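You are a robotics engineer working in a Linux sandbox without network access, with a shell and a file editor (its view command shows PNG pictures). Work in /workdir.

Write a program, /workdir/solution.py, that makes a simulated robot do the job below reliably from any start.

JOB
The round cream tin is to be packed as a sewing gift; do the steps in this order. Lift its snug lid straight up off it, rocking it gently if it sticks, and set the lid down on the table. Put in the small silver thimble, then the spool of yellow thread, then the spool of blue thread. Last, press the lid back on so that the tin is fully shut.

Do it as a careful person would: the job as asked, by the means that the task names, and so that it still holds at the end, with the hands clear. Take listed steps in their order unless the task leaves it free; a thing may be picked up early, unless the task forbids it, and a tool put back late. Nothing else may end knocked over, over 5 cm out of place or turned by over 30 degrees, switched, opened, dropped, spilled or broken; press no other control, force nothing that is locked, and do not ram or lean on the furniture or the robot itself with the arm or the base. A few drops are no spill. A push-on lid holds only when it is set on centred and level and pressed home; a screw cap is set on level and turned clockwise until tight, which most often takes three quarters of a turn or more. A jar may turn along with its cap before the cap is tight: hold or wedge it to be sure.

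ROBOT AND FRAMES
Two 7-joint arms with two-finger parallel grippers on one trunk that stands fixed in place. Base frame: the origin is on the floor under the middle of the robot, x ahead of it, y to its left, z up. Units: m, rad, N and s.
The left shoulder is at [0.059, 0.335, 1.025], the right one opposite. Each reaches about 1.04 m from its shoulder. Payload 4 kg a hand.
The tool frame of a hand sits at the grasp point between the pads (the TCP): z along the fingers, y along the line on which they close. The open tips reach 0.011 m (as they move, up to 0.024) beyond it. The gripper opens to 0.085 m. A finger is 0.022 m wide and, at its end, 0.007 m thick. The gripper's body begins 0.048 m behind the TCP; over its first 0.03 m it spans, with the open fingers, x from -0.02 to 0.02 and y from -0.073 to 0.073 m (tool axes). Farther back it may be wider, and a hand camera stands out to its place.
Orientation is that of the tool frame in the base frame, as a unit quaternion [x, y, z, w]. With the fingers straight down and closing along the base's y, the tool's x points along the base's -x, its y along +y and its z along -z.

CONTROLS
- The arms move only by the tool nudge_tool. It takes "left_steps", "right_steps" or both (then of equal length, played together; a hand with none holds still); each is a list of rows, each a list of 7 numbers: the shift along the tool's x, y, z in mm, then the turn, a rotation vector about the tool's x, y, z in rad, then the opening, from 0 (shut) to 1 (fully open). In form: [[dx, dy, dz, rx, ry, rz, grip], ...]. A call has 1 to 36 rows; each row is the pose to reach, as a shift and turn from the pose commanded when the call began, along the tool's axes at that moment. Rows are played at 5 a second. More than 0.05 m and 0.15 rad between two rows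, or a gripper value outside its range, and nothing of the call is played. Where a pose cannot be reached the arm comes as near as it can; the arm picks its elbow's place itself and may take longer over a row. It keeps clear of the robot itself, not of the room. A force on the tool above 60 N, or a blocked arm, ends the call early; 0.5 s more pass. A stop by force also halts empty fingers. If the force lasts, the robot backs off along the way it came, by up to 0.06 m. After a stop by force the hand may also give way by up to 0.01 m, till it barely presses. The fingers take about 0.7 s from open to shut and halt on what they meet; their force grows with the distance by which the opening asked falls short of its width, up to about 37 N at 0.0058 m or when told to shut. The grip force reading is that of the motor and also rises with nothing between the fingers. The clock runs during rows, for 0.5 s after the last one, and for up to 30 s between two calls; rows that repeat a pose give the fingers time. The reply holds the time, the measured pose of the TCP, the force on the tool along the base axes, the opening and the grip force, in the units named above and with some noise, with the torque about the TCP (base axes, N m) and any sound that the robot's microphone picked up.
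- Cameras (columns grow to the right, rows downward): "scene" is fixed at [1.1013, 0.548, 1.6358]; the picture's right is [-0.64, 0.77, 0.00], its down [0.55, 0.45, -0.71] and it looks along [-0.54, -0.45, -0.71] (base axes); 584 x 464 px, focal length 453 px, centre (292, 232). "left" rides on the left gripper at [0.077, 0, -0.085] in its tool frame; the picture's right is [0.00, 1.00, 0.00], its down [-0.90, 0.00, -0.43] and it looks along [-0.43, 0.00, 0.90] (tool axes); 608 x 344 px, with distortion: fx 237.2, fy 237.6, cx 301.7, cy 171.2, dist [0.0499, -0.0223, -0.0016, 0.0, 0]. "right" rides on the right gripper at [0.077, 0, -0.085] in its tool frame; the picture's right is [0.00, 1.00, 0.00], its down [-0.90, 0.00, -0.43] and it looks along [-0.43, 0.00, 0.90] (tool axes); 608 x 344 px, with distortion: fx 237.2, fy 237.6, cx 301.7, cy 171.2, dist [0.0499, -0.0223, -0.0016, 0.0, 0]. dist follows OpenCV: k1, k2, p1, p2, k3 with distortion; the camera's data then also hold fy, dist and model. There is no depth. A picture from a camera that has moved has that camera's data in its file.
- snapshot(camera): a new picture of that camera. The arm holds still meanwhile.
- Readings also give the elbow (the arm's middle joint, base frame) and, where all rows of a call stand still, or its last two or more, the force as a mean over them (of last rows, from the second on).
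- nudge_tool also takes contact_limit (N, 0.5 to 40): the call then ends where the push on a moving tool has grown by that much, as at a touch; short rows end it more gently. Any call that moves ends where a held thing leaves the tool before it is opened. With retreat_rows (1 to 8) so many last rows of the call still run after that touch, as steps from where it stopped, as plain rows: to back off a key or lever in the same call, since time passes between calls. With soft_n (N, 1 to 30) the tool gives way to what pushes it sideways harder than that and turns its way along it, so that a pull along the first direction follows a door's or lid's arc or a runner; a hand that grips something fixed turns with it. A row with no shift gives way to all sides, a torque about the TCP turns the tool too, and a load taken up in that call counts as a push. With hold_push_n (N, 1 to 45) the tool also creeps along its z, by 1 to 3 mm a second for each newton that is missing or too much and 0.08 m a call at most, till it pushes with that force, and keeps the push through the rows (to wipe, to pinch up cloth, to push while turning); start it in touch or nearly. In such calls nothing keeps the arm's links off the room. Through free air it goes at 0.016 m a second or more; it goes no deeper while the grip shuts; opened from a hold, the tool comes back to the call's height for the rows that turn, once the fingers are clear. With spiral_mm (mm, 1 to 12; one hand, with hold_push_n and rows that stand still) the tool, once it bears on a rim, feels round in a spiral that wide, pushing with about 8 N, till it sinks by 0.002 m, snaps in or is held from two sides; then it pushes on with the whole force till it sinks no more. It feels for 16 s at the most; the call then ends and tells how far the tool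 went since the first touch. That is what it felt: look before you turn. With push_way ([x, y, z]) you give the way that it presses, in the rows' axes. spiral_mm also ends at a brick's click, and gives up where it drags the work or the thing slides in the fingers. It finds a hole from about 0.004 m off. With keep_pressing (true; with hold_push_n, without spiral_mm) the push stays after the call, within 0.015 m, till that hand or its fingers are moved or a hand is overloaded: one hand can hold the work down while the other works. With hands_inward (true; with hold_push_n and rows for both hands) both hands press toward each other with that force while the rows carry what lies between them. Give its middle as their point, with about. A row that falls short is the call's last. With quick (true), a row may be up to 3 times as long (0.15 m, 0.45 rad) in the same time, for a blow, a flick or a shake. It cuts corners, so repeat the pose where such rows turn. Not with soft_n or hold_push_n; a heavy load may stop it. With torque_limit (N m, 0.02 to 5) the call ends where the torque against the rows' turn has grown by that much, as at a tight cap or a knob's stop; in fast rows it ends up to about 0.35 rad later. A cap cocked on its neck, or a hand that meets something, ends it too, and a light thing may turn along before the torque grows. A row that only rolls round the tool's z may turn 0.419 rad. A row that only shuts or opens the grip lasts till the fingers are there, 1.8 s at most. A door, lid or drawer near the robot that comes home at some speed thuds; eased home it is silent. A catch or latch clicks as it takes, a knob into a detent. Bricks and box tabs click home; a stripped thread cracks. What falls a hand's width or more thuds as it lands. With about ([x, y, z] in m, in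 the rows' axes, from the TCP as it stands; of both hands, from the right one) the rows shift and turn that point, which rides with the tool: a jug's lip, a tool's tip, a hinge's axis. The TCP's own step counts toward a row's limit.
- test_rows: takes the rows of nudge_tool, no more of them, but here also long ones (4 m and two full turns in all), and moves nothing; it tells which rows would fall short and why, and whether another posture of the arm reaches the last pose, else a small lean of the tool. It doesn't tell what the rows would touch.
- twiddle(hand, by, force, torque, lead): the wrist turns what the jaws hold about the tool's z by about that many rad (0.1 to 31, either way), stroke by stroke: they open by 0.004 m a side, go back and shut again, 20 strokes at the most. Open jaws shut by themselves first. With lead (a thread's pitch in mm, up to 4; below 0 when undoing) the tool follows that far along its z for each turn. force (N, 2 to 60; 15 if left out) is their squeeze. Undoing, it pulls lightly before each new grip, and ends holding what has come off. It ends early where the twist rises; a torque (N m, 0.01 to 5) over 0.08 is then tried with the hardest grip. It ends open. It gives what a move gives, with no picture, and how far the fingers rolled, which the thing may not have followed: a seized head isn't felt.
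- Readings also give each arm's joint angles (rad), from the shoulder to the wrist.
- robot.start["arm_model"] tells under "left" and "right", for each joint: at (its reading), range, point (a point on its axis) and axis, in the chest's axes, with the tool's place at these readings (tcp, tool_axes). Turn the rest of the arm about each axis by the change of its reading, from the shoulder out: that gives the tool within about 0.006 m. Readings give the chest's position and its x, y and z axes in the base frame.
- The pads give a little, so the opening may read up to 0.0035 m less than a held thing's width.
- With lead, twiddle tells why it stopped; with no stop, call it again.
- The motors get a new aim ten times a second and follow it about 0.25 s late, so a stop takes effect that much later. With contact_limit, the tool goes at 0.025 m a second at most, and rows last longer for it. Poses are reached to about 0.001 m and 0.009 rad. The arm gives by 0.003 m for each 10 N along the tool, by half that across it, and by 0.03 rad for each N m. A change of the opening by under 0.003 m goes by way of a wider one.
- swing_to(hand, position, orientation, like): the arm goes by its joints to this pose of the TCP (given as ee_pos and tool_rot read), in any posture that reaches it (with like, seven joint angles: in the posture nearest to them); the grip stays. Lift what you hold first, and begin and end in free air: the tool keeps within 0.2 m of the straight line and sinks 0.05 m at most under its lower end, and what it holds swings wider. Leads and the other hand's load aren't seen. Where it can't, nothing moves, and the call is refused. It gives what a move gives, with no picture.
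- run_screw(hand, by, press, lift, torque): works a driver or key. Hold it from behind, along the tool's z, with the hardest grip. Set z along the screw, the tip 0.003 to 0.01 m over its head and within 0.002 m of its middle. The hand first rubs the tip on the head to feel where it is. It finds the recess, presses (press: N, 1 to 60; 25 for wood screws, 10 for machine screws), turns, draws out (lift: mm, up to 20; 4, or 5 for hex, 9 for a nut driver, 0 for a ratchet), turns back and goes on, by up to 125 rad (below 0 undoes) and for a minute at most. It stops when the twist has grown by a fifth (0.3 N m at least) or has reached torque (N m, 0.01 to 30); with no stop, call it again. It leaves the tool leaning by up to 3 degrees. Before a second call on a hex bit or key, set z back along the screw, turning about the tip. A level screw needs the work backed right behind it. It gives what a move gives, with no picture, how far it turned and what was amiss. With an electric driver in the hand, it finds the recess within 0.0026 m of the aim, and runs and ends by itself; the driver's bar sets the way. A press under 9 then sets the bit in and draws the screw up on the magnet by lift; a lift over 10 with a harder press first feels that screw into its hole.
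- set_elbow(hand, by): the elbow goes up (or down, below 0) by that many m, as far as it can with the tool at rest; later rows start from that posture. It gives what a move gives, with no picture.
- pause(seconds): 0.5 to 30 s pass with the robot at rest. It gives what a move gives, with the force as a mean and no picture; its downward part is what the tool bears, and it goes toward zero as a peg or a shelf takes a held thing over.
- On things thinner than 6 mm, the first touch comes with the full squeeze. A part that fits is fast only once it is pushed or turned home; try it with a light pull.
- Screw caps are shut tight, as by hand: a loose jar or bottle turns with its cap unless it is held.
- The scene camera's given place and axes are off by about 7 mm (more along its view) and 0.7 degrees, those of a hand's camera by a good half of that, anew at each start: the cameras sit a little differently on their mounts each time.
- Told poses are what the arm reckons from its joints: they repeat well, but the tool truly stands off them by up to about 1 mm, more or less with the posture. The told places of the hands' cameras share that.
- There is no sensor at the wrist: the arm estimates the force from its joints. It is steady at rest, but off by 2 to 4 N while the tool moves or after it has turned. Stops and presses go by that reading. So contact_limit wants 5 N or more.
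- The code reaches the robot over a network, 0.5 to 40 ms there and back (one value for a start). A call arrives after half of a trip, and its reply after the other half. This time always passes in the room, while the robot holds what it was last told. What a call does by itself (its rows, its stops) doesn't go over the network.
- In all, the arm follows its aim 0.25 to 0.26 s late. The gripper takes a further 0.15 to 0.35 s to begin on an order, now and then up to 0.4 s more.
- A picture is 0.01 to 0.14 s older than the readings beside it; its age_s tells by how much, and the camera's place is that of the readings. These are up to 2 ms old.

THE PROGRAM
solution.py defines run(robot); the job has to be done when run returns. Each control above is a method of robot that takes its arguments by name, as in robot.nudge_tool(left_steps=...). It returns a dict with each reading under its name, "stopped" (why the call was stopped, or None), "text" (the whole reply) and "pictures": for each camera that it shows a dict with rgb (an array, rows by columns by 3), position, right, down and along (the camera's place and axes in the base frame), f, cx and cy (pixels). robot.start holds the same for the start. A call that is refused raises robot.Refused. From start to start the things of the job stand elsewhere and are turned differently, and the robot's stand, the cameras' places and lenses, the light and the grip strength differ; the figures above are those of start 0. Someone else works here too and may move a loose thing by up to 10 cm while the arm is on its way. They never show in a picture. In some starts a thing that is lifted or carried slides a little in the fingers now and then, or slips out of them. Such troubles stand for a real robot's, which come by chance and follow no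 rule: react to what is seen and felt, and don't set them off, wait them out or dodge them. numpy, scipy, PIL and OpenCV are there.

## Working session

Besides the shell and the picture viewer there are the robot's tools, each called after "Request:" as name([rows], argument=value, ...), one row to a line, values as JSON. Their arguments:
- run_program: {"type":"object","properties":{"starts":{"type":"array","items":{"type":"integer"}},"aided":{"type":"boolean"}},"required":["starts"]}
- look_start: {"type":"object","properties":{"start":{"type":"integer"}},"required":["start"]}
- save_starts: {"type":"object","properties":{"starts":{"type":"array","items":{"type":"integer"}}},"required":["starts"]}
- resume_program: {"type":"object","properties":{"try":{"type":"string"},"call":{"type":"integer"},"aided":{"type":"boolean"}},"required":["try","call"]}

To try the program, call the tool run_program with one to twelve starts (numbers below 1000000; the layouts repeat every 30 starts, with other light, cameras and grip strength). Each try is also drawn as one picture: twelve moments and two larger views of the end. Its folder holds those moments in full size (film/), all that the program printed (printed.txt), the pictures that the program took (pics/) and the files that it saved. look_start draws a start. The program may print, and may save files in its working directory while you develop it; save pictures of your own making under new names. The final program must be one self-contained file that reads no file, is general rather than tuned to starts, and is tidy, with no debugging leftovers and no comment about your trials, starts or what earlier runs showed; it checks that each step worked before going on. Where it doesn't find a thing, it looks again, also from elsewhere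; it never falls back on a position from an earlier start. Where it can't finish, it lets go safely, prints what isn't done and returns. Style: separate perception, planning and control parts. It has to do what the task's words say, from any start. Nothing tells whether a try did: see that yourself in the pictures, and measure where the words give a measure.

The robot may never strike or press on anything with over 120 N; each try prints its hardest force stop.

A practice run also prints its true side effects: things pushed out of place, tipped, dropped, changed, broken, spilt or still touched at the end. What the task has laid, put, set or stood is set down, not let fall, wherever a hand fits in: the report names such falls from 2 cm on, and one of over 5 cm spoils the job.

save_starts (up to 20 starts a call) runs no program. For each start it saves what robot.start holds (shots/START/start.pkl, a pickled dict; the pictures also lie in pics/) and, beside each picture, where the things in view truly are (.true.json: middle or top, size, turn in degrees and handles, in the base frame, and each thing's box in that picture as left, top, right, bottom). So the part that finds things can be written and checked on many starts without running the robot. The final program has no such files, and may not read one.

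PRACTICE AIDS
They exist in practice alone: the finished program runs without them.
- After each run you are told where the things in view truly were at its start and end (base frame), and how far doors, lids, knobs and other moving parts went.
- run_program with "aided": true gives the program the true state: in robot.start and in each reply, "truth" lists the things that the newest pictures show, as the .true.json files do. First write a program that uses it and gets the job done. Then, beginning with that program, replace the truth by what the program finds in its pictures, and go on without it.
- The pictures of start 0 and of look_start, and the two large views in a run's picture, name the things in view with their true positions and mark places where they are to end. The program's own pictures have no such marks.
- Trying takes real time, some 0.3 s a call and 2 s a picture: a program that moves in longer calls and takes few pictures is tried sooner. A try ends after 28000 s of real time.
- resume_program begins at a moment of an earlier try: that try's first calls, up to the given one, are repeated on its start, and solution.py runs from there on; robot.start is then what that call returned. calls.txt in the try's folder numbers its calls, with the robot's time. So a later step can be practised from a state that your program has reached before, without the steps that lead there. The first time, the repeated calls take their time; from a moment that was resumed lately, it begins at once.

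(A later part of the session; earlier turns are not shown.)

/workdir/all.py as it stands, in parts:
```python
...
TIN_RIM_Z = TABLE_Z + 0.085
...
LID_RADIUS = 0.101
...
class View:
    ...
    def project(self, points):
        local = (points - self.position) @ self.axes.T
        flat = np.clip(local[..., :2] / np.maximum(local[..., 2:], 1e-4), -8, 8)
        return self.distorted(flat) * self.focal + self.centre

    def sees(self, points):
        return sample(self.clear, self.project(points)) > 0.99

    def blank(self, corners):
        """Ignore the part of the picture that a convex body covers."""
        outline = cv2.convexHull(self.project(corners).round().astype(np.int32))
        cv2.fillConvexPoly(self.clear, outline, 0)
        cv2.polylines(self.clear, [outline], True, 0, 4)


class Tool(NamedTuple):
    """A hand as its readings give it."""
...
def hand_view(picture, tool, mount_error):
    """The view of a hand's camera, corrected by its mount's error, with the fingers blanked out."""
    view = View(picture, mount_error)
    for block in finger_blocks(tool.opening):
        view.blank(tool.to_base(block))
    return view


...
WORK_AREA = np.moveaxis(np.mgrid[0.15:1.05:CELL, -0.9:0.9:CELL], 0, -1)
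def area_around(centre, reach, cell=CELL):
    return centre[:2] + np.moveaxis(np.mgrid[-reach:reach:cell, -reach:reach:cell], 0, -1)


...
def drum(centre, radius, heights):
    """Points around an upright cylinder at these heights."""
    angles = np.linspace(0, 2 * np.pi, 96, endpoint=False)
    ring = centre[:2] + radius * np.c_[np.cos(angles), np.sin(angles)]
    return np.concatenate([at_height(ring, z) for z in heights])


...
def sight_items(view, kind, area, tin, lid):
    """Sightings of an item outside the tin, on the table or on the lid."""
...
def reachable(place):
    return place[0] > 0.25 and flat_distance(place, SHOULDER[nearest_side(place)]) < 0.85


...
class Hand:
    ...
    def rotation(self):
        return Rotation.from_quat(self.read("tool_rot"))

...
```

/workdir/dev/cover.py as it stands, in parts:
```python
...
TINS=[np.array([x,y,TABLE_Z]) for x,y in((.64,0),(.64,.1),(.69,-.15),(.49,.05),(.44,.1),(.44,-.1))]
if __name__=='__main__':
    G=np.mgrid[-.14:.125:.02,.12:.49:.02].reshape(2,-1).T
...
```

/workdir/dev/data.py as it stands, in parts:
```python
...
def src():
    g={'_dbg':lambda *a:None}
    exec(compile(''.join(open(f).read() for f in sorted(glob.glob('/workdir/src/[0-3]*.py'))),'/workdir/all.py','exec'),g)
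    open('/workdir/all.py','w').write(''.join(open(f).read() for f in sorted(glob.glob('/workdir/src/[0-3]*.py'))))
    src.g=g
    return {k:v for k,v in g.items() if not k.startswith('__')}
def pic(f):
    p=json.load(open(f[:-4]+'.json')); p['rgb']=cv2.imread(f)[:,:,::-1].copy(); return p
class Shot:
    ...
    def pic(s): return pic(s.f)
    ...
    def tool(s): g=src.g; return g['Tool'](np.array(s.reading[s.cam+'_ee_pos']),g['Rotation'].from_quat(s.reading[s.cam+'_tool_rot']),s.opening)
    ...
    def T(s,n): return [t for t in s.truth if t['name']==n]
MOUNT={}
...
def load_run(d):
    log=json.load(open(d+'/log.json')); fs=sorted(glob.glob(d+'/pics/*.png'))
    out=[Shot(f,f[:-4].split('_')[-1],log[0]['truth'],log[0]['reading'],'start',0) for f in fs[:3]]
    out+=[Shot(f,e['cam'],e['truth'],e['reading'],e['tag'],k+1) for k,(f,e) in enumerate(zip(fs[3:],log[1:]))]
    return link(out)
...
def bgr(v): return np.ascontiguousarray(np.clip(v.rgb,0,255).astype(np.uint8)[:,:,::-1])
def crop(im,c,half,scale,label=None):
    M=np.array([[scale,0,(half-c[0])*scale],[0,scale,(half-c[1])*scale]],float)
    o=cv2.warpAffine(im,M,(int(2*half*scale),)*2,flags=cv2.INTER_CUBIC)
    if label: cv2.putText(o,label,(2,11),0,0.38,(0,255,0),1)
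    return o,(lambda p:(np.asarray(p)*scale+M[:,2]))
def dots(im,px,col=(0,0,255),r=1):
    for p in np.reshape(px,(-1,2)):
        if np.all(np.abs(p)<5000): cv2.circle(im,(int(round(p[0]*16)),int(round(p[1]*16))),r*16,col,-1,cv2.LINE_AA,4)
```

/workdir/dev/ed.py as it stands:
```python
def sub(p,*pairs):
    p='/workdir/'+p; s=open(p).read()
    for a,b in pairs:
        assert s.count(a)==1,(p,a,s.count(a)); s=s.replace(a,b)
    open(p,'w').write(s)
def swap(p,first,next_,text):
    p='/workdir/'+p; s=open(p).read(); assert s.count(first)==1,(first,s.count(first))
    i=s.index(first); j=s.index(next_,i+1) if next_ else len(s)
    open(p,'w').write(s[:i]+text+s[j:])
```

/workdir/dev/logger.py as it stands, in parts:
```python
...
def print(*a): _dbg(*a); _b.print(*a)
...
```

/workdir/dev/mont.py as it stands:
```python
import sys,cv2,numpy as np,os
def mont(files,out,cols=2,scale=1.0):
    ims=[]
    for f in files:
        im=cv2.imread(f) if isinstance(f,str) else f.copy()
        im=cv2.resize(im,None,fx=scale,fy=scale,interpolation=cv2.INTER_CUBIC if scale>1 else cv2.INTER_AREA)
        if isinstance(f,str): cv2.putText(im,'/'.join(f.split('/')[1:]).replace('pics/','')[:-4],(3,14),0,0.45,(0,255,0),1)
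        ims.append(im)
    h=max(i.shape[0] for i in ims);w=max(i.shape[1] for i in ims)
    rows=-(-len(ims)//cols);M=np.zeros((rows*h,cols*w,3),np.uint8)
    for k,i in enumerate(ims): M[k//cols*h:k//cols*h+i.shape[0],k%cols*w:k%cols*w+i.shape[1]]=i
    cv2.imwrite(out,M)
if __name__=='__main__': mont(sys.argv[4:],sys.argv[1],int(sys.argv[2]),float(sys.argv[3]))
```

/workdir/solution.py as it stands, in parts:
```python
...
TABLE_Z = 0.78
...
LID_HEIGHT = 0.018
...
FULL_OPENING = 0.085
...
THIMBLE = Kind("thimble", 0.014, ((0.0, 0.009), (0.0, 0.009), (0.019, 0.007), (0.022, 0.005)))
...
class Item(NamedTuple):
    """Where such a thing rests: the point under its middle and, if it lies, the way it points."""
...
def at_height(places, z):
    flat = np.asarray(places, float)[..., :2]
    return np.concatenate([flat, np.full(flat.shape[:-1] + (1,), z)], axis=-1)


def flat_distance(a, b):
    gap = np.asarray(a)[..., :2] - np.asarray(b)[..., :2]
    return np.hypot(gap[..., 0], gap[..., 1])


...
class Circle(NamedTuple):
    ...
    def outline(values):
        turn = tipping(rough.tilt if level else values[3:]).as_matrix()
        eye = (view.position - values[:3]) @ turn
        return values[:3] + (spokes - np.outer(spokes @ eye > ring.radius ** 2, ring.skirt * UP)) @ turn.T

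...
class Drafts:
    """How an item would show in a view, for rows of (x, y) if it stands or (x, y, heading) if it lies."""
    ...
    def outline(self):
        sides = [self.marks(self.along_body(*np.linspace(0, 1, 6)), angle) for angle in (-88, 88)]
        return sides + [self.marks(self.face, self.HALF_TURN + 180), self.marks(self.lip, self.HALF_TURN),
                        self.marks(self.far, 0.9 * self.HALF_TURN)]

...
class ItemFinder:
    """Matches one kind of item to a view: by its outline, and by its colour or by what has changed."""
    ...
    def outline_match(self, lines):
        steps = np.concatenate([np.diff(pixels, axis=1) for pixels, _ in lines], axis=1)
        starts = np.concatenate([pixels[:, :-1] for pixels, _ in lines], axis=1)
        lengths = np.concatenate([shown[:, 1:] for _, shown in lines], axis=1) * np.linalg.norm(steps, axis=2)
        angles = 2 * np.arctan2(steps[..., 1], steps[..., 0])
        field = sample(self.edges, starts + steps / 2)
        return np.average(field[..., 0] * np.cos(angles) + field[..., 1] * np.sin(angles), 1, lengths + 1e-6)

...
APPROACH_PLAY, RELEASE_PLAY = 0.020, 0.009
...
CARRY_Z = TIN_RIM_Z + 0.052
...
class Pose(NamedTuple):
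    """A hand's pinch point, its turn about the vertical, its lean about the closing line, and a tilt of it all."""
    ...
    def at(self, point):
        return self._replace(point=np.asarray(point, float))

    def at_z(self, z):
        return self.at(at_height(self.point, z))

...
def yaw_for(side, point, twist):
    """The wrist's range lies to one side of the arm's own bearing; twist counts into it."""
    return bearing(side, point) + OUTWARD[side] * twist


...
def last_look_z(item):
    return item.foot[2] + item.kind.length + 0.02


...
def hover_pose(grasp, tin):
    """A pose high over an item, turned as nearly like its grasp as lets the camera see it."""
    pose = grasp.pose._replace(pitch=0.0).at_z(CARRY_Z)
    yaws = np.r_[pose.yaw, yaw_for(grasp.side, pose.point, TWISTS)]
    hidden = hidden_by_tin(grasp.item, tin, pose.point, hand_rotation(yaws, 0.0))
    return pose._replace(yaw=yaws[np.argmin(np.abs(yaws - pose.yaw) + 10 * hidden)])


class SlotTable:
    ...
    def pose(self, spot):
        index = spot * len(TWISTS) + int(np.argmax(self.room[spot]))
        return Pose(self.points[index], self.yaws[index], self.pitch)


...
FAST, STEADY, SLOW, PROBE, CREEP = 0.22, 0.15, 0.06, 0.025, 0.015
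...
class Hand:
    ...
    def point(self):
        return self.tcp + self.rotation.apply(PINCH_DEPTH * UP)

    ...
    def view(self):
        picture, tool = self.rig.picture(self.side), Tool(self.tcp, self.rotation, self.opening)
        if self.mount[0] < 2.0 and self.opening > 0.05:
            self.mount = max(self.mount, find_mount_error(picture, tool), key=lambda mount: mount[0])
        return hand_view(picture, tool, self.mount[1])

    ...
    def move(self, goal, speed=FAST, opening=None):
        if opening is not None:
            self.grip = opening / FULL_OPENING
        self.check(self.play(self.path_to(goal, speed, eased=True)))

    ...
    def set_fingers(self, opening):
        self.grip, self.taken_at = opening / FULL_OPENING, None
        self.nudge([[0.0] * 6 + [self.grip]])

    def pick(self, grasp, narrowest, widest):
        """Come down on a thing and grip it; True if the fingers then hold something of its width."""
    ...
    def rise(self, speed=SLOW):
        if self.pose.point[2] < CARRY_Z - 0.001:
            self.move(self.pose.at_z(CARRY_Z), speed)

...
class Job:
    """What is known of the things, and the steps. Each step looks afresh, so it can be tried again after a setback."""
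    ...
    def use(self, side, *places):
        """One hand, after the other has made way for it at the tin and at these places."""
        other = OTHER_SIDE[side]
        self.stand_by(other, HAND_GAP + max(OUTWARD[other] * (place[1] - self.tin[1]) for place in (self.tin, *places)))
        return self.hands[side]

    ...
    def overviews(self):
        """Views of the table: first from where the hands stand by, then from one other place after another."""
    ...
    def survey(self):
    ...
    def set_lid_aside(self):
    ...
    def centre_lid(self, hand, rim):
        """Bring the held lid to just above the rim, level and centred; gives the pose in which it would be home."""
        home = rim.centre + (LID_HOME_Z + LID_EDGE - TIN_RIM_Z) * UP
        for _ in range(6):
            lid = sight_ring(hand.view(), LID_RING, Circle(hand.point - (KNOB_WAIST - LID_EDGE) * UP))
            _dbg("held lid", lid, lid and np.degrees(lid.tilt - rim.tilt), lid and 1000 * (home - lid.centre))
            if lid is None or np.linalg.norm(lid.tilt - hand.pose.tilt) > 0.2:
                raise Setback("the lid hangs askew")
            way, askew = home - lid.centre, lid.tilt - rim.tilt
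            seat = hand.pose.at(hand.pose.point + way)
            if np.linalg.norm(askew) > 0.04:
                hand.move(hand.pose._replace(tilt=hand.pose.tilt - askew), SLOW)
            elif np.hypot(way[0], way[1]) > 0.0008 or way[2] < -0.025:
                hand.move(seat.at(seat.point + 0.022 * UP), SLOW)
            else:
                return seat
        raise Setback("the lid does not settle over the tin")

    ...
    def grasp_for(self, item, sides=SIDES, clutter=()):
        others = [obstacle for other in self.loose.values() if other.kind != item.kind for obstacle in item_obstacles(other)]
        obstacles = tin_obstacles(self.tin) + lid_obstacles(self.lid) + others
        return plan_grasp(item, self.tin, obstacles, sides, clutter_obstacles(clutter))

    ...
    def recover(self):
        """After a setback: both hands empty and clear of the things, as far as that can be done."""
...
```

```bash
cd /workdir && cat > dev/lying.py <<'E'
import sys; sys.path.insert(0,'dev')
from data import *
globals().update(src())
ims=[]
for d in sys.argv[2:]:
    th=None
    for s in load_run('runs/'+d):
        if s.T('thimble'): th=s.T('thimble')[0]
        if s.cam=='scene' or th is None or th['tilt']<30 or th['centre'][2]<.7: continue
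        if not any(t in s.tag for t in('overviews','home_in')): continue
        v=s.view; c=v.project(np.array(th['centre']))
        if not v.sees(np.array([th['centre']]))[0]: continue
        dist=np.linalg.norm(v.position-th['centre']); half=0.04/dist*237
        ims.append(crop(bgr(v),c,half,80/half,s.name[4:])[0][:160,:160])
        if len(ims)%16==0: break
mont(ims,sys.argv[1],8)
E
python dev/lying.py v/ly.png 018_start104 018_start103 018_start106 018_start112
```

```text
(no output)
```

View /workdir/v/ly.png

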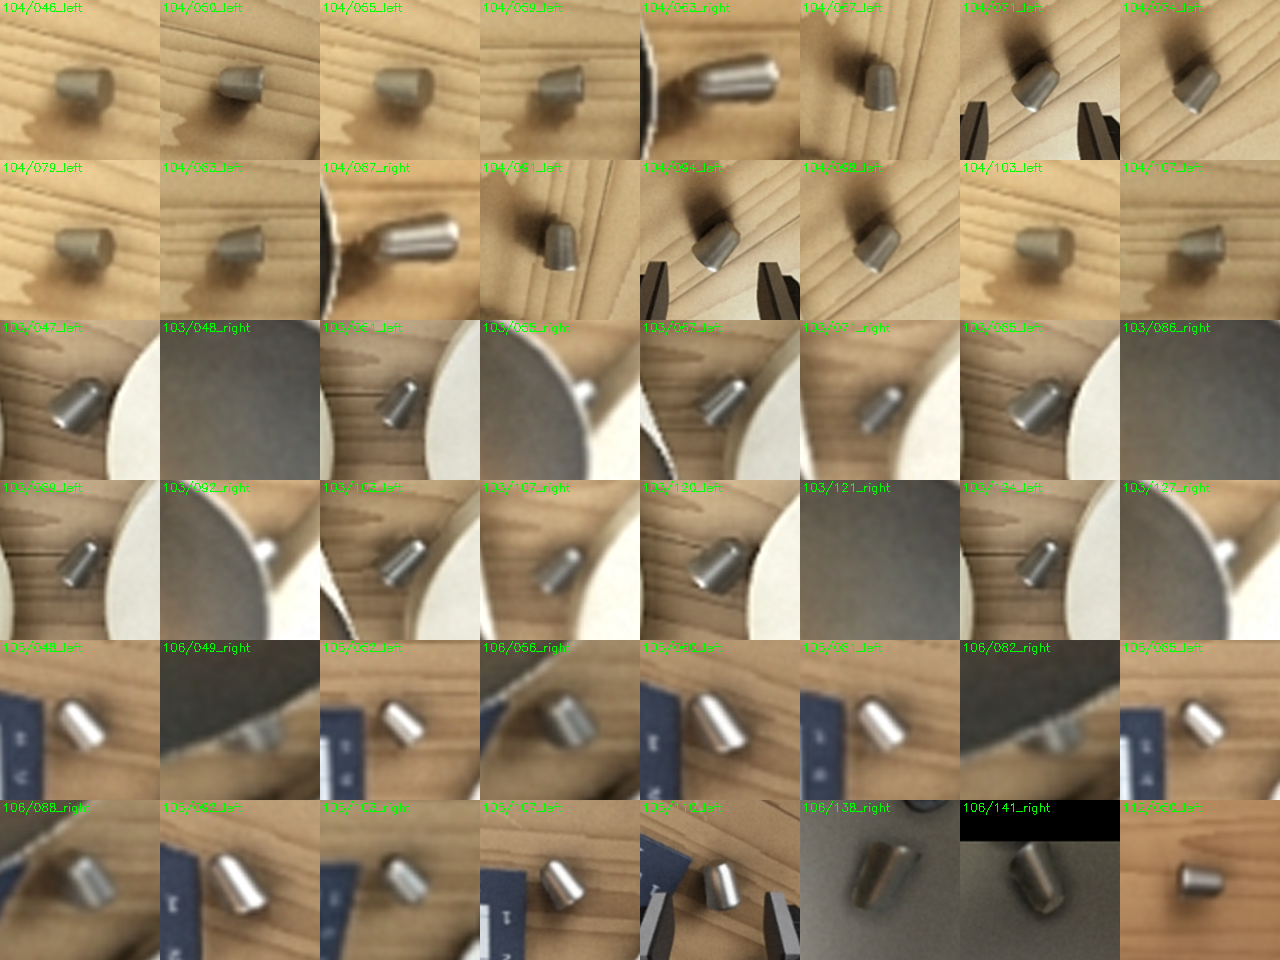

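```bash
cd /workdir && python - <<'E'
import json
L=json.load(open('runs/018_start104/log.json'))
for e in L[12:15]:
    print([t for t in e['truth'] if t['name']=='thimble'])
E
cat > dev/collect.py <<'E'

def _true_item(r):
    t=[t for t in r.truth if t['name']=='thimble']
    return t[0] if t else None
def _collect(robot):
    job=Job(robot); rng=np.random.default_rng(int(abs(sum(robot.start['pictures']['scene']['position']))*1e4))
    job.survey(); job.set_lid_aside()
    item=job.loose[THIMBLE]
    for n in range(7):
        grasp=job.grasp_for(item)
        if grasp is None: print('no grasp'); break
        hand=job.use(grasp.side,item.foot)
        hand.move(hover_pose(grasp,job.tin),opening=FULL_OPENING)
        def home_in(): return hand.view()
        v=home_in()
        hand.move(grasp.pose.at_z(CARRY_Z),opening=grasp.width+APPROACH_PLAY)
        hand.move(grasp.pose.at_z(last_look_z(item)),STEADY); home_in()
        t=_true_item(robot)
        if t: grasp=grasp._replace(pose=grasp.pose.at(at_height(t['centre'],grasp.pose.point[2])))
        if not hand.pick(grasp.pose,.004,.03): print('miss'); hand.rise()
        else:
            try:
                hand.rise(STEADY)
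                while True:
                    p=job.tin+[rng.uniform(-.08,.17),rng.uniform(.13,.45),0]
                    if flat_distance(p,job.tin)>.15: break
                hand.move(hand.pose.at(at_height(p,CARRY_Z)),FAST)
                if item.heading is not None: hand.move(hand.pose.at_z(TABLE_Z+.06)._replace(yaw=yaw_for(hand.side,p,rng.uniform(.3,3))),FAST)
                else: hand.move(hand.pose.at_z(TABLE_Z+.07)._replace(pitch=0.6),FAST)
                hand.set_fingers(.05); hand.move(hand.pose._replace(pitch=0.).at_z(CARRY_Z))
            except Setback as e: print(e); job.recover()
        robot.pause(seconds=2)
        t=None
        for k,views in enumerate(job.overviews()):
            t=t or _true_item(robot)
            if k==1: break
        for e in robot.log[-3:]:
            t=t or ([u for u in e['truth'] or [] if u['name']=='thimble']+[None])[0]
        print(t)
        if t is None or t['centre'][2]<.7 or flat_distance(t['centre'],job.tin)<.1: break
        z=TABLE_Z+(LID_HEIGHT if flat_distance(t['centre'],job.lid)<.1 else 0)
        item=Item(THIMBLE,at_height(t['centre'],z))
        if 45<t['tilt']<135:
            F=ItemFinder(views[0],THIMBLE); hs=np.arange(0,6.28,.1); pl=np.c_[np.tile(t['centre'][:2],(len(hs),1)),hs]
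            hand.move(Pose(at_height(item.foot,CARRY_Z),yaw_for(hand.side,item.foot,rng.uniform(.3,2))),opening=FULL_OPENING)
            F2=ItemFinder(home_in(),THIMBLE)
            sc=sum(f.outline_match(Drafts(f.view,THIMBLE,pl,z).outline()) for f in (F,F2))
            item=item._replace(heading=hs[np.argmax(sc)])
def _run(robot):
    try: _collect(robot)
    except Setback as e: print('end',e)
E
cat src/*.py dev/logger.py dev/collect.py > solution.py; python -m py_compile solution.py
```

```text
[{'name': 'thimble', 'centre': [0.636, 0.231, 0.788], 'size': [0.018, 0.018, 0.022], 'yaw': -23.0, 'tilt': 96, 'foot_top_z': [0.776, 0.8]}]
[{'name': 'thimble', 'centre': [0.636, 0.231, 0.788], 'size': [0.018, 0.018, 0.022], 'yaw': -23.0, 'tilt': 96, 'foot_top_z': [0.776, 0.8]}]
[{'name': 'thimble', 'centre': [0.636, 0.231, 0.788], 'size': [0.018, 0.018, 0.022], 'yaw': -23.0, 'tilt': 96, 'foot_top_z': [0.776, 0.8]}]
```

Request:
run_program(starts=[117], aided=true)

```text
start 117: the program ran to its end; ended at 143 s after 99 calls; force stops 0; side effects: thimble on the floor; thimble was dropped, not set down; thimble was let fall 7 cm into its place; picture: runs/019_start117/film.png
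truly, at the start (base frame, m): button tin middle [0.64, 0.05, 0.822], turned -90.0 degrees; thimble middle [0.586, 0.4, 0.791], turned -2.0 degrees; thread spool middle [0.573, -0.138, 0.801], turned -17.0 degrees; thread spool middle [0.69, -0.115, 0.801], turned -82.0 degrees; lid middle [0.64, 0.05, 0.868], turned -90.0 degrees
truly, at the end (base frame, m): button tin middle [0.64, 0.05, 0.822], turned -90.0 degrees; thimble middle [0.473, 0.19, 0.008], turned -110.0 degrees; thread spool middle [0.573, -0.138, 0.801], turned -17.0 degrees; thread spool middle [0.69, -0.115, 0.801], turned -82.0 degrees; lid middle [0.64, -0.288, 0.797], turned -119.0 degrees; button middle [0.605, 0.09, 0.786], turned 42.0 degrees; button middle [0.65, 0.1, 0.786], turned -90.0 degrees; button middle [0.685, 0.08, 0.786], turned -57.0 degrees; button middle [0.695, 0.04, 0.786], turned -24.0 degrees; button middle [0.67, 0.0, 0.786], turned 9.0 degrees; spare crest button middle [0.815, 0.11, 0.785], turned 40.0 degrees; spare crest button middle [0.83, 0.15, 0.785], turned -70.0 degrees; white dish middle [0.84, 0.31, 0.79], turned -90.0 degrees
truly, parts that move: chain-nose pliers grip turns from 17 (shut) to 0 (open) degrees: 17 at the start, 17 to 17 on the way, 17 at the end; chain-nose pliers grip turns from 21 (shut) to 0 (open) degrees: 20.8 at the start, 20.8 to 20.8 on the way, 20.8 at the end
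{'name': 'thimble', 'centre': [0.715, 0.306, 0.788], 'size': [0.018, 0.018, 0.022], 'yaw': -84.0, 'tilt': 96, 'foot_top_z': [0.775, 0.801]}
{'name': 'thimble', 'centre': [0.776, 0.357, 0.788], 'size': [0.018, 0.018, 0.022], 'yaw': -73.0, 'tilt': 96, 'foot_top_z': [0.774, 0.802]}
{'name': 'thimble', 'centre': [0.651, 0.242, 0.791], 'size': [0.018, 0.018, 0.022], 'yaw': -142.0, 'tilt': 179, 'foot_top_z': [0.78, 0.802]}
{'name': 'thimble', 'centre': [0.473, 0.19, 0.008], 'size': [0.018, 0.018, 0.022], 'yaw': -110.0, 'tilt': 96, 'foot_top_z': [-0.006, 0.022]}
```

```bash
cd /workdir && python - <<'E'
import sys; sys.path.insert(0,'dev')
from ed import *
sub('dev/collect.py',("hand.pose.at_z(TABLE_Z+.06)","hand.pose.at_z(TABLE_Z+.02+.035*(flat_distance(p,job.lid)<.14))"),("hand.pose.at_z(TABLE_Z+.07)._replace(pitch=0.6)","hand.pose.at_z(TABLE_Z+.03+.035*(flat_distance(p,job.lid)<.14))._replace(pitch=-0.9,yaw=yaw_for(hand.side,p,2.5))"),("range(7)","range(6)"))
E
cat src/*.py dev/logger.py dev/collect.py > solution.py; sed -i 's/^        print(t)$/        pass/' solution.py; python -m py_compile solution.py
```

```text
(no output)
```

Request:
run_program(starts=[118,119,120,121,122,123,124,125,126,127,128,129], aided=true)

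```text
start 118: the program ran to its end; ended at 233 s after 135 calls; force stops 0; side effects: none; picture: runs/020_start118/film.png
truly, at the start (base frame, m): button tin middle [0.64, 0.05, 0.822], turned -90.0 degrees; thimble middle [0.651, 0.49, 0.791], turned -139.0 degrees; thread spool middle [0.71, -0.115, 0.801], turned 55.0 degrees; thread spool middle [0.695, -0.301, 0.801], turned 123.0 degrees; lid middle [0.64, 0.05, 0.868], turned -90.0 degrees
truly, at the end (base frame, m): button tin middle [0.64, 0.05, 0.822], turned -90.0 degrees; thimble middle [0.566, 0.194, 0.788], turned -58.0 degrees; thread spool middle [0.71, -0.115, 0.801], turned 55.0 degrees; thread spool middle [0.695, -0.301, 0.801], turned 123.0 degrees; button middle [0.605, 0.09, 0.786], turned 42.0 degrees; button middle [0.65, 0.1, 0.786], turned -90.0 degrees; lid middle [0.67, 0.292, 0.797], turned -68.0 degrees; button middle [0.685, 0.08, 0.786], turned -57.0 degrees; button middle [0.695, 0.04, 0.786], turned -24.0 degrees; button middle [0.67, 0.0, 0.786], turned 9.0 degrees; spare crest button middle [0.815, 0.11, 0.785], turned 40.0 degrees; spare crest button middle [0.83, 0.15, 0.785], turned -70.0 degrees; white dish middle [0.84, 0.31, 0.79], turned -90.0 degrees; spare crest button middle [0.885, 0.16, 0.785], turned -150.0 degrees; thread spool middle [0.97, 0.305, 0.801], turned -90.0 degrees
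miss

start 119: the program ran to its end; ended at 225 s after 143 calls; force stops 0; side effects: none; picture: runs/020_start119/film.png
truly, at the start (base frame, m): button tin middle [0.64, 0.0, 0.822], turned -90.0 degrees; thimble middle [0.72, 0.309, 0.791], turned -174.0 degrees; thread spool middle [0.573, -0.413, 0.801], turned -48.0 degrees; thread spool middle [0.515, -0.327, 0.801], turned -138.0 degrees; lid middle [0.64, 0.0, 0.868], turned -90.0 degrees
truly, at the end (base frame, m): button tin middle [0.64, 0.0, 0.822], turned -90.0 degrees; thimble middle [0.578, 0.374, 0.788], turned 137.0 degrees; thread spool middle [0.573, -0.413, 0.801], turned -48.0 degrees; thread spool middle [0.515, -0.327, 0.801], turned -138.0 degrees; lid middle [0.649, -0.24, 0.797], turned -111.0 degrees; white dish middle [0.84, 0.26, 0.79], turned -90.0 degrees; button middle [0.65, 0.05, 0.786], turned -90.0 degrees; button middle [0.605, 0.04, 0.786], turned 42.0 degrees; notebook middle [0.92, 0.42, 0.786], turned -84.0 degrees; button middle [0.685, 0.03, 0.786], turned -57.0 degrees; spare crest button middle [0.83, 0.1, 0.785], turned -70.0 degrees; button middle [0.67, -0.05, 0.786], turned 9.0 degrees; spare crest button middle [0.815, 0.06, 0.785], turned 40.0 degrees; button middle [0.695, -0.01, 0.786], turned -24.0 degrees; thread spool middle [0.97, 0.255, 0.801], turned -90.0 degrees; spare crest button middle [0.885, 0.11, 0.785], turned -150.0 degrees
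truly, parts that move: chain-nose pliers grip turns from 17 (shut) to 0 (open) degrees: 17 at the start, 17 to 17 on the way, 17 at the end

start 120: the program ran to its end; ended at 243 s after 140 calls; force stops 0; side effects: none; picture: runs/020_start120/film.png
truly, at the start (base frame, m): button tin middle [0.64, 0.05, 0.822], turned -90.0 degrees; thimble middle [0.632, 0.497, 0.791], turned 113.0 degrees; thread spool middle [0.559, -0.256, 0.801], turned 123.0 degrees; thread spool middle [0.747, -0.409, 0.801], turned 54.0 degrees; lid middle [0.64, 0.05, 0.868], turned -90.0 degrees
truly, at the end (base frame, m): button tin middle [0.64, 0.05, 0.822], turned -90.0 degrees; thimble middle [0.694, 0.41, 0.788], turned 125.0 degrees; thread spool middle [0.559, -0.256, 0.801], turned 123.0 degrees; thread spool middle [0.747, -0.409, 0.801], turned 54.0 degrees; lid middle [0.677, 0.281, 0.797], turned -69.0 degrees; white dish middle [0.84, 0.31, 0.79], turned -90.0 degrees; notebook middle [0.92, 0.47, 0.786], turned -84.0 degrees; thread spool middle [0.97, 0.305, 0.801], turned -90.0 degrees; spare crest button middle [0.83, 0.15, 0.785], turned -70.0 degrees; button middle [0.65, 0.1, 0.786], turned -90.0 degrees; spare crest button middle [0.885, 0.16, 0.785], turned -150.0 degrees; spare crest button middle [0.815, 0.11, 0.785], turned 40.0 degrees; button middle [0.685, 0.08, 0.786], turned -57.0 degrees; button middle [0.605, 0.09, 0.786], turned 42.0 degrees; thread spool middle [1.03, 0.31, 0.801], turned -90.0 degrees; button middle [0.695, 0.04, 0.786], turned -24.0 degrees

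start 121: the program ran to its end; ended at 232 s after 142 calls; force stops 0; side effects: thimble was let fall 4 cm into its place; picture: runs/020_start121/film.png
truly, at the start (base frame, m): button tin middle [0.64, 0.05, 0.822], turned -90.0 degrees; thimble middle [0.691, 0.253, 0.791], turned -64.0 degrees; thread spool middle [0.547, -0.31, 0.801], turned 80.0 degrees; thread spool middle [0.614, -0.261, 0.801], turned 91.0 degrees; lid middle [0.64, 0.05, 0.868], turned -90.0 degrees
truly, at the end (base frame, m): button tin middle [0.64, 0.05, 0.822], turned -90.0 degrees; thimble middle [0.74, 0.465, 0.788], turned 54.0 degrees; thread spool middle [0.547, -0.31, 0.801], turned 80.0 degrees; thread spool middle [0.614, -0.261, 0.801], turned 91.0 degrees; lid middle [0.642, 0.412, 0.797], turned -56.0 degrees; notebook middle [0.92, 0.47, 0.786], turned -84.0 degrees; white dish middle [0.84, 0.31, 0.79], turned -90.0 degrees; thread spool middle [0.97, 0.305, 0.801], turned -90.0 degrees; thread spool middle [1.03, 0.31, 0.801], turned -90.0 degrees; spare crest button middle [0.83, 0.15, 0.785], turned -70.0 degrees; spare crest button middle [0.885, 0.16, 0.785], turned -150.0 degrees; spare crest button middle [0.815, 0.11, 0.785], turned 40.0 degrees; lint roller middle [1.11, 0.43, 0.806], turned -86.0 degrees; button middle [0.65, 0.1, 0.786], turned -90.0 degrees; button middle [0.685, 0.08, 0.786], turned -57.0 degrees; button middle [0.605, 0.09, 0.786], turned 42.0 degrees

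start 122: the program ran to its end; ended at 239 s after 143 calls; force stops 0; side effects: none; picture: runs/020_start122/film.png
truly, at the start (base frame, m): button tin middle [0.64, 0.0, 0.822], turned -90.0 degrees; thimble middle [0.727, 0.284, 0.791], turned 125.0 degrees; thread spool middle [0.732, -0.335, 0.801], turned 151.0 degrees; thread spool middle [0.616, -0.318, 0.801], turned 68.0 degrees; lid middle [0.64, 0.0, 0.868], turned -90.0 degrees
truly, at the end (base frame, m): button tin middle [0.64, 0.0, 0.822], turned -90.0 degrees; thimble middle [0.738, 0.132, 0.788], turned 52.0 degrees; thread spool middle [0.732, -0.335, 0.801], turned 151.0 degrees; thread spool middle [0.616, -0.318, 0.801], turned 68.0 degrees; spare crest button middle [0.83, 0.1, 0.785], turned -70.0 degrees; spare crest button middle [0.815, 0.06, 0.785], turned 40.0 degrees; button middle [0.685, 0.03, 0.786], turned -57.0 degrees; button middle [0.65, 0.05, 0.786], turned -90.0 degrees; button middle [0.695, -0.01, 0.786], turned -24.0 degrees; spare crest button middle [0.885, 0.11, 0.785], turned -150.0 degrees; white dish middle [0.845, 0.248, 0.79], turned -114.0 degrees; button middle [0.605, 0.04, 0.786], turned 42.0 degrees; thread spool middle [0.97, 0.255, 0.801], turned -90.0 degrees; marking chalk middle [1.023, 0.083, 0.786], turned -70.0 degrees; lid middle [0.64, -0.482, 0.797], turned -134.0 degrees; thread spool middle [1.03, 0.26, 0.801], turned -90.0 degrees
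truly, parts that move: chain-nose pliers grip turns from 21 (shut) to 0 (open) degrees: 20.8 at the start, 20.8 to 20.8 on the way, 20.8 at the end

start 123: the program ran to its end; ended at 231 s after 143 calls; force stops 0; side effects: none; picture: runs/020_start123/film.png
truly, at the start (base frame, m): button tin middle [0.64, -0.05, 0.822], turned -90.0 degrees; thimble middle [0.613, 0.309, 0.791], turned 124.0 degrees; thread spool middle [0.661, -0.187, 0.801], turned 65.0 degrees; thread spool middle [0.542, -0.232, 0.801], turned 114.0 degrees; lid middle [0.64, -0.05, 0.868], turned -90.0 degrees
truly, at the end (base frame, m): button tin middle [0.64, -0.051, 0.822], turned -90.0 degrees; thimble middle [0.629, 0.105, 0.788], turned 57.0 degrees; thread spool middle [0.661, -0.187, 0.801], turned 65.0 degrees; thread spool middle [0.542, -0.232, 0.801], turned 114.0 degrees; button middle [0.65, 0.0, 0.786], turned -90.0 degrees; button middle [0.605, -0.011, 0.786], turned 42.0 degrees; button middle [0.685, -0.02, 0.786], turned -57.0 degrees; button middle [0.695, -0.06, 0.786], turned -24.0 degrees; button middle [0.67, -0.1, 0.786], turned 9.0 degrees; spare crest button middle [0.83, 0.05, 0.785], turned -70.0 degrees; spare crest button middle [0.815, 0.01, 0.785], turned 40.0 degrees; white dish middle [0.84, 0.21, 0.79], turned -90.0 degrees; lid middle [0.646, -0.379, 0.797], turned -120.0 degrees; spare crest button middle [0.885, 0.06, 0.785], turned -150.0 degrees; thread spool middle [0.97, 0.205, 0.801], turned -90.0 degrees; notebook middle [0.92, 0.37, 0.786], turned -84.0 degrees
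truly, parts that move: chain-nose pliers grip turns from 21 (shut) to 0 (open) degrees: 20.8 at the start, 20.8 to 20.8 on the way, 20.8 at the end; chain-nose pliers grip turns from 17 (shut) to 0 (open) degrees: 17 at the start, 17 to 17 on the way, 17 at the end

start 124: the program ran to its end; ended at 70 s after 42 calls; force stops 0; side effects: thimble was let fall 3 cm into its place; picture: runs/020_start124/film.png
truly, at the start (base frame, m): button tin middle [0.64, 0.0, 0.822], turned -90.0 degrees; thimble middle [0.744, 0.141, 0.791], turned 35.0 degrees; thread spool middle [0.637, -0.419, 0.801], turned -33.0 degrees; thread spool middle [0.63, -0.207, 0.801], turned -83.0 degrees; lid middle [0.64, 0.0, 0.868], turned -90.0 degrees
truly, at the end (base frame, m): button tin middle [0.64, 0.0, 0.822], turned -90.0 degrees; thimble middle [0.722, 0.074, 0.788], turned -118.0 degrees; thread spool middle [0.637, -0.419, 0.801], turned -33.0 degrees; thread spool middle [0.63, -0.207, 0.801], turned -83.0 degrees; button middle [0.685, 0.03, 0.786], turned -57.0 degrees; button middle [0.65, 0.05, 0.786], turned -90.0 degrees; button middle [0.695, -0.01, 0.786], turned -24.0 degrees; spare crest button middle [0.815, 0.06, 0.785], turned 40.0 degrees; spare crest button middle [0.83, 0.1, 0.785], turned -70.0 degrees; button middle [0.605, 0.04, 0.786], turned 42.0 degrees; button middle [0.67, -0.05, 0.786], turned 9.0 degrees; spare crest button middle [0.885, 0.11, 0.785], turned -150.0 degrees; lid middle [0.638, 0.272, 0.797], turned -66.0 degrees; white dish middle [0.84, 0.26, 0.79], turned -90.0 degrees; marking chalk middle [1.023, 0.083, 0.786], turned -70.0 degrees; thread spool middle [0.97, 0.255, 0.801], turned -90.0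 degrees
no grasp

start 125: the program ran to its end; ended at 70 s after 40 calls; force stops 0; side effects: thimble on the floor; picture: runs/020_start125/film.png
truly, at the start (base frame, m): button tin middle [0.64, 0.05, 0.822], turned -90.0 degrees; thimble middle [0.677, 0.253, 0.791], turned -178.0 degrees; thread spool middle [0.594, -0.347, 0.801], turned 176.0 degrees; thread spool middle [0.698, -0.41, 0.801], turned -178.0 degrees; lid middle [0.64, 0.05, 0.868], turned -90.0 degrees
truly, at the end (base frame, m): button tin middle [0.64, 0.05, 0.822], turned -90.0 degrees; thread spool middle [0.594, -0.347, 0.801], turned 176.0 degrees; thread spool middle [0.698, -0.41, 0.801], turned -178.0 degrees; button middle [0.605, 0.09, 0.786], turned 42.0 degrees; button middle [0.65, 0.1, 0.786], turned -90.0 degrees; button middle [0.685, 0.08, 0.786], turned -57.0 degrees; lid middle [0.633, 0.416, 0.797], turned -56.0 degrees; button middle [0.695, 0.04, 0.786], turned -24.0 degrees; button middle [0.67, 0.0, 0.786], turned 9.0 degrees; spare crest button middle [0.815, 0.11, 0.785], turned 40.0 degrees; spare crest button middle [0.83, 0.15, 0.785], turned -70.0 degrees; white dish middle [0.84, 0.31, 0.79], turned -90.0 degrees

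start 126: the program ran to its end; ended at 233 s after 136 calls; force stops 0; side effects: none; picture: runs/020_start126/film.png
truly, at the start (base frame, m): button tin middle [0.64, 0.0, 0.822], turned -90.0 degrees; thimble middle [0.542, 0.197, 0.791], turned 117.0 degrees; thread spool middle [0.528, -0.29, 0.801], turned -51.0 degrees; thread spool middle [0.613, -0.313, 0.801], turned 61.0 degrees; lid middle [0.64, 0.0, 0.868], turned -90.0 degrees
truly, at the end (base frame, m): button tin middle [0.639, 0.0, 0.822], turned -90.0 degrees; thimble middle [0.773, 0.437, 0.788], turned -67.0 degrees; thread spool middle [0.528, -0.29, 0.801], turned -51.0 degrees; thread spool middle [0.613, -0.313, 0.801], turned 61.0 degrees; notebook middle [0.92, 0.42, 0.786], turned -84.0 degrees; lid middle [0.67, 0.3, 0.797], turned -63.0 degrees; white dish middle [0.84, 0.26, 0.79], turned -90.0 degrees; thread spool middle [0.97, 0.255, 0.801], turned -90.0 degrees; thread spool middle [1.03, 0.26, 0.801], turned -90.0 degrees; spare crest button middle [0.83, 0.1, 0.785], turned -70.0 degrees; spare crest button middle [0.885, 0.11, 0.785], turned -150.0 degrees; lint roller middle [1.11, 0.38, 0.806], turned -86.0 degrees; button middle [0.669, -0.05, 0.786], turned 9.0 degrees; button middle [0.649, 0.05, 0.786], turned -90.0 degrees; button middle [0.684, 0.03, 0.786], turned -57.0 degrees; button middle [0.694, -0.01, 0.786], turned -24.0 degrees

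start 127: the program ran to its end; ended at 107 s after 59 calls; force stops 0; side effects: none; picture: runs/020_start127/film.png
truly, at the start (base frame, m): button tin middle [0.64, 0.05, 0.822], turned -90.0 degrees; thimble middle [0.516, 0.407, 0.791], turned 3.0 degrees; thread spool middle [0.519, -0.088, 0.801], turned 92.0 degrees; thread spool middle [0.543, -0.282, 0.801], turned -121.0 degrees; lid middle [0.64, 0.05, 0.868], turned -90.0 degrees
truly, at the end (base frame, m): button tin middle [0.64, 0.05, 0.822], turned -90.0 degrees; thimble middle [0.574, 0.225, 0.788], turned 80.0 degrees; thread spool middle [0.519, -0.088, 0.801], turned 92.0 degrees; thread spool middle [0.543, -0.282, 0.801], turned -121.0 degrees; lid middle [0.669, 0.293, 0.797], turned -68.0 degrees; button middle [0.605, 0.09, 0.786], turned 42.0 degrees; button middle [0.65, 0.1, 0.786], turned -90.0 degrees; button middle [0.685, 0.08, 0.786], turned -57.0 degrees; button middle [0.695, 0.04, 0.786], turned -24.0 degrees; button middle [0.67, 0.0, 0.786], turned 9.0 degrees; spare crest button middle [0.83, 0.15, 0.785], turned -70.0 degrees; spare crest button middle [0.815, 0.11, 0.785], turned 40.0 degrees; white dish middle [0.84, 0.31, 0.79], turned -90.0 degrees; spare crest button middle [0.885, 0.16, 0.785], turned -150.0 degrees; thread spool middle [0.97, 0.305, 0.801], turned -90.0 degrees; notebook middle [0.92, 0.47, 0.786], turned -84.0 degrees
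miss
no grasp

start 128: the program ran to its end; ended at 222 s after 136 calls; force stops 0; side effects: none; picture: runs/020_start128/film.png
truly, at the start (base frame, m): button tin middle [0.64, 0.0, 0.822], turned -90.0 degrees; thimble middle [0.658, 0.383, 0.791], turned -156.0 degrees; thread spool middle [0.636, -0.262, 0.801], turned 42.0 degrees; thread spool middle [0.519, -0.157, 0.801], turned -80.0 degrees; lid middle [0.64, 0.0, 0.868], turned -90.0 degrees
truly, at the end (base frame, m): button tin middle [0.64, 0.0, 0.822], turned -90.0 degrees; thimble middle [0.757, 0.223, 0.788], turned -2.0 degrees; thread spool middle [0.636, -0.262, 0.801], turned 42.0 degrees; thread spool middle [0.519, -0.157, 0.801], turned -80.0 degrees; white dish middle [0.84, 0.26, 0.79], turned -90.0 degrees; spare crest button middle [0.83, 0.1, 0.785], turned -70.0 degrees; spare crest button middle [0.885, 0.11, 0.785], turned -150.0 degrees; spare crest button middle [0.815, 0.06, 0.785], turned 40.0 degrees; button middle [0.65, 0.05, 0.786], turned -90.0 degrees; button middle [0.685, 0.03, 0.786], turned -57.0 degrees; thread spool middle [0.97, 0.255, 0.801], turned -90.0 degrees; button middle [0.605, 0.04, 0.786], turned 42.0 degrees; button middle [0.695, -0.01, 0.786], turned -24.0 degrees; notebook middle [0.92, 0.42, 0.786], turned -84.0 degrees; thread spool middle [1.03, 0.26, 0.801], turned -90.0 degrees; lid middle [0.641, -0.426, 0.797], turned -129.0 degrees
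truly, parts that move: chain-nose pliers grip turns from 21 (shut) to 0 (open) degrees: 20.8 at the start, 20.8 to 20.8 on the way, 20.8 at the end
miss

start 129: the program ran to its end; ended at 219 s after 122 calls; force stops 0; side effects: none; picture: runs/020_start129/film.png
truly, at the start (base frame, m): button tin middle [0.64, 0.05, 0.822], turned -90.0 degrees; thimble middle [0.625, 0.293, 0.791], turned 108.0 degrees; thread spool middle [0.611, -0.363, 0.801], turned 73.0 degrees; thread spool middle [0.523, -0.101, 0.801], turned 152.0 degrees; lid middle [0.64, 0.05, 0.868], turned -90.0 degrees
truly, at the end (base frame, m): button tin middle [0.64, 0.05, 0.822], turned -90.0 degrees; thimble middle [0.844, 0.291, 0.792], turned 121.0 degrees; thread spool middle [0.611, -0.363, 0.801], turned 73.0 degrees; thread spool middle [0.523, -0.101, 0.801], turned 152.0 degrees; white dish middle [0.836, 0.313, 0.79], turned -99.0 degrees; thread spool middle [0.97, 0.305, 0.801], turned -90.0 degrees; spare crest button middle [0.885, 0.16, 0.785], turned -150.0 degrees; spare crest button middle [0.83, 0.15, 0.785], turned -70.0 degrees; thread spool middle [1.03, 0.31, 0.801], turned -90.0 degrees; spare crest button middle [0.815, 0.11, 0.785], turned 40.0 degrees; notebook middle [0.92, 0.47, 0.786], turned -84.0 degrees; lid middle [0.678, 0.451, 0.797], turned -53.0 degrees; marking chalk middle [1.023, 0.133, 0.786], turned -70.0 degrees; button middle [0.685, 0.08, 0.786], turned -57.0 degrees; button middle [0.65, 0.1, 0.786], turned -90.0 degrees; lint roller middle [1.11, 0.43, 0.806], turned -86.0 degrees
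miss
miss
miss
miss
```

```bash
cd /workdir && cat > dev/thset.py <<'E'
# views with a thimble lying/standing outside the tin -> /tmp/thset.pkl
import sys,pickle; sys.path.insert(0,'dev')
from data import *
globals().update(src())
out=[]
for d in sorted(glob.glob('runs/0*')):
    if not os.path.exists(d+'/log.json') or d<'runs/011': continue
    tin=lid=None; n=0; seenat={}
    for s in load_run(d):
        if s.T('button tin'): tin=at_height(np.array(s.T('button tin')[0]['centre']),TABLE_Z)
        if s.T('lid'): lid=np.array(s.T('lid')[0]['centre'])-[0,0,.017]; lid[2]=TABLE_Z if lid[2]<.785 else lid[2]
        if s.cam=='scene' or s.k==0 or not any(t in s.tag for t in('overviews','home_in')): continue
        th=[t for t in s.T('thimble') if flat_distance(t['centre'],tin)>0.1 and .7<t['centre'][2]<0.82]
        if s.opening<.08 and not th: continue
        key=(s.cam,tuple(np.round(s.tool.tcp,2)),tuple(np.round(s.tool.rotation.as_rotvec(),1)),th and tuple(th[0]['centre']) or None)
        if key in seenat: continue
        seenat[key]=1
        v=s.view; v.blank(drum(tin, LID_RADIUS, (TABLE_Z, TIN_RIM_Z + 0.002)))
        vis=bool(th) and v.sees(drum(np.array(th[0]['centre']),.008,[th[0]['centre'][2]])).mean()>.9 and flat_distance(v.position,th[0]['centre'])<1.25*(v.position[2]-TABLE_Z)
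        out.append(dict(name=s.name,f=s.f,tool=(s.tool.tcp,s.tool.rotation.as_quat(),s.opening),mount=MOUNT[s.first.f],tin=tin,lid=lid,th=th[0] if th else None,vis=vis,kind='close' if s.opening<.08 else 'hover' if 'home_in' in s.tag else 'over'))
pickle.dump(out,open('/tmp/thset.pkl','wb'))
import collections
print(collections.Counter((o['kind'],o['vis'] and (o['th']['tilt']+45)//90) if o['vis'] else (o['kind'],None) for o in out))
E
time python dev/thset.py
cat > dev/theval.py <<'E'
import sys,pickle; sys.path.insert(0,'dev')
from data import *
globals().update(src())
from multiprocessing import Pool
cv2.setNumThreads(1)
S=pickle.load(open('/tmp/thset.pkl','rb'))
def view(o): return hand_view(pic(o['f']),Tool(o['tool'][0],Rotation.from_quat(o['tool'][1]),o['tool'][2]),o['mount'])
def job(i):
    o=S[i]; v=view(o)
    area=WORK_AREA if o['kind']=='over' else area_around(o['tool'][0],.16)
    return [(g.item.foot,g.item.heading,g.score) for g in sight_items(v,THIMBLE,area,o['tin'],o['lid']) if reachable(g.item.foot)]
def report(idx,R,show=0):
    rows=[]
    for i,c in zip(idx,R):
        o=S[i]; th=o['th']; d=[flat_distance(x[0],th['centre']) if th else 1 for x in c]
        lying=bool(th) and 45<th['tilt']<135
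        t=max([x[2] for x,e in zip(c,d) if e<(.005 if o['kind']=='hover' else .008) and ((x[1] is not None)==lying or o['kind']=='over')],default=-1)
        near=max([x[2] for x,e in zip(c,d) if e<.03],default=-1)
        f=max([x[2] for x,e in zip(c,d) if e>=.03],default=-1)
        rows.append((i,o['kind'],o['vis'],lying,t,near,f))
    for kind in('over','hover'):
        for ly in(False,True):
            r=np.array([x[4:] for x in rows if x[1]==kind and x[2] and x[3]==ly])
            print(kind,'lying' if ly else 'stand',len(r),'true pct',np.round(np.percentile(r[:,0],[0,2,5,10,25,50]),2),'wrong pose',(r[:,1]>r[:,0]).sum(),'beaten',(r[:,2]>r[:,1]).sum(),'ok@.4',((r[:,0]>=r[:,1:].max(1))&(r[:,0]>.4)).sum())
    print('false',len(rows),np.round(np.sort([x[6] for x in rows])[::-1][[0,1,2,4,8,16,32]],2))
    return rows
if __name__=='__main__':
    idx=[i for i,o in enumerate(S) if o['kind']!='close' and (o['vis'] or i%4==0)]
    with Pool(2) as p: R=p.map(job,idx)
    pickle.dump((idx,R,report(idx,R)),open('/tmp/theval.pkl','wb'))
E
time python dev/theval.py
```

```text
Counter({('over', None): 223, ('over', 1): 122, ('hover', 1): 100, ('over', 0): 90, ('hover', None): 89, ('hover', 0): 64, ('close', 0): 63, ('close', 1): 45, ('close', None): 4, ('over', 2): 2, ('hover', 2): 1, ('close', 2): 1})
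over stand 92 true pct [-1.    0.33  0.37  0.43  0.55  0.61] wrong pose 1 beaten 3 ok@.4 84
over lying 122 true pct [-1.   -1.   -1.   -1.    0.27  0.42] wrong pose 6 beaten 28 ok@.4 68
hover stand 65 true pct [0.29 0.44 0.49 0.54 0.61 0.64] wrong pose 0 beaten 0 ok@.4 64
hover lying 100 true pct [-1.   -1.   -1.   -1.    0.27  0.38] wrong pose 26 beaten 17 ok@.4 38
false 462 [0.46 0.44 0.4  0.4  0.39 0.37 0.35]
real	0m34.480s
user	0m31.479s
sys	0m3.360s

real	4m34.990s
user	9m0.174s
sys	0m3.583s
```

```bash
cd /workdir && cat > dev/thshow.py <<'E'
import sys; sys.path.insert(0,'dev')
from theval import *
idx,R,rows=pickle.load(open('/tmp/theval.pkl','rb'))
kind,ly,thr=sys.argv[1],int(sys.argv[2]),float(sys.argv[3])
bad=[(r,c) for r,c in zip(rows,R) if r[1]==kind and r[2] and r[3]==ly and (r[4]<thr or r[4]<max(r[5:]))]
print(len(bad)); ims=[]
for r,c in bad[::max(1,-(-len(bad)//32))]:
    o=S[r[0]]; v=view(o); th=np.array(o['th']['centre']); p=v.project(th); half=.035/np.linalg.norm(v.position-th)*237
    a,f=crop(bgr(v),p,half,75/half,'%d %.2f %.2f %.2f'%(r[0],r[4],r[5],r[6]))
    near=[x for x in c if flat_distance(x[0],th)<.03]
    e=crop(np.repeat((np.clip(ItemFinder(v,THIMBLE).evidence,0,1)*255).astype(np.uint8)[...,None],3,2),p,half,75/half)[0]
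    if near:
        x=max(near,key=lambda x:x[2]); D=Drafts(v,THIMBLE,np.array([x[0][:2] if x[1] is None else np.r_[x[0][:2],x[1]]]),x[0][2])
        for px,sh in D.outline(): dots(e,f(px[sh]))
    ims+=[a[:150,:150],e[:150,:150]]
mont(ims,'v/th.png',8)
E
python dev/thshow.py hover 1 .4
```

```text
62
```

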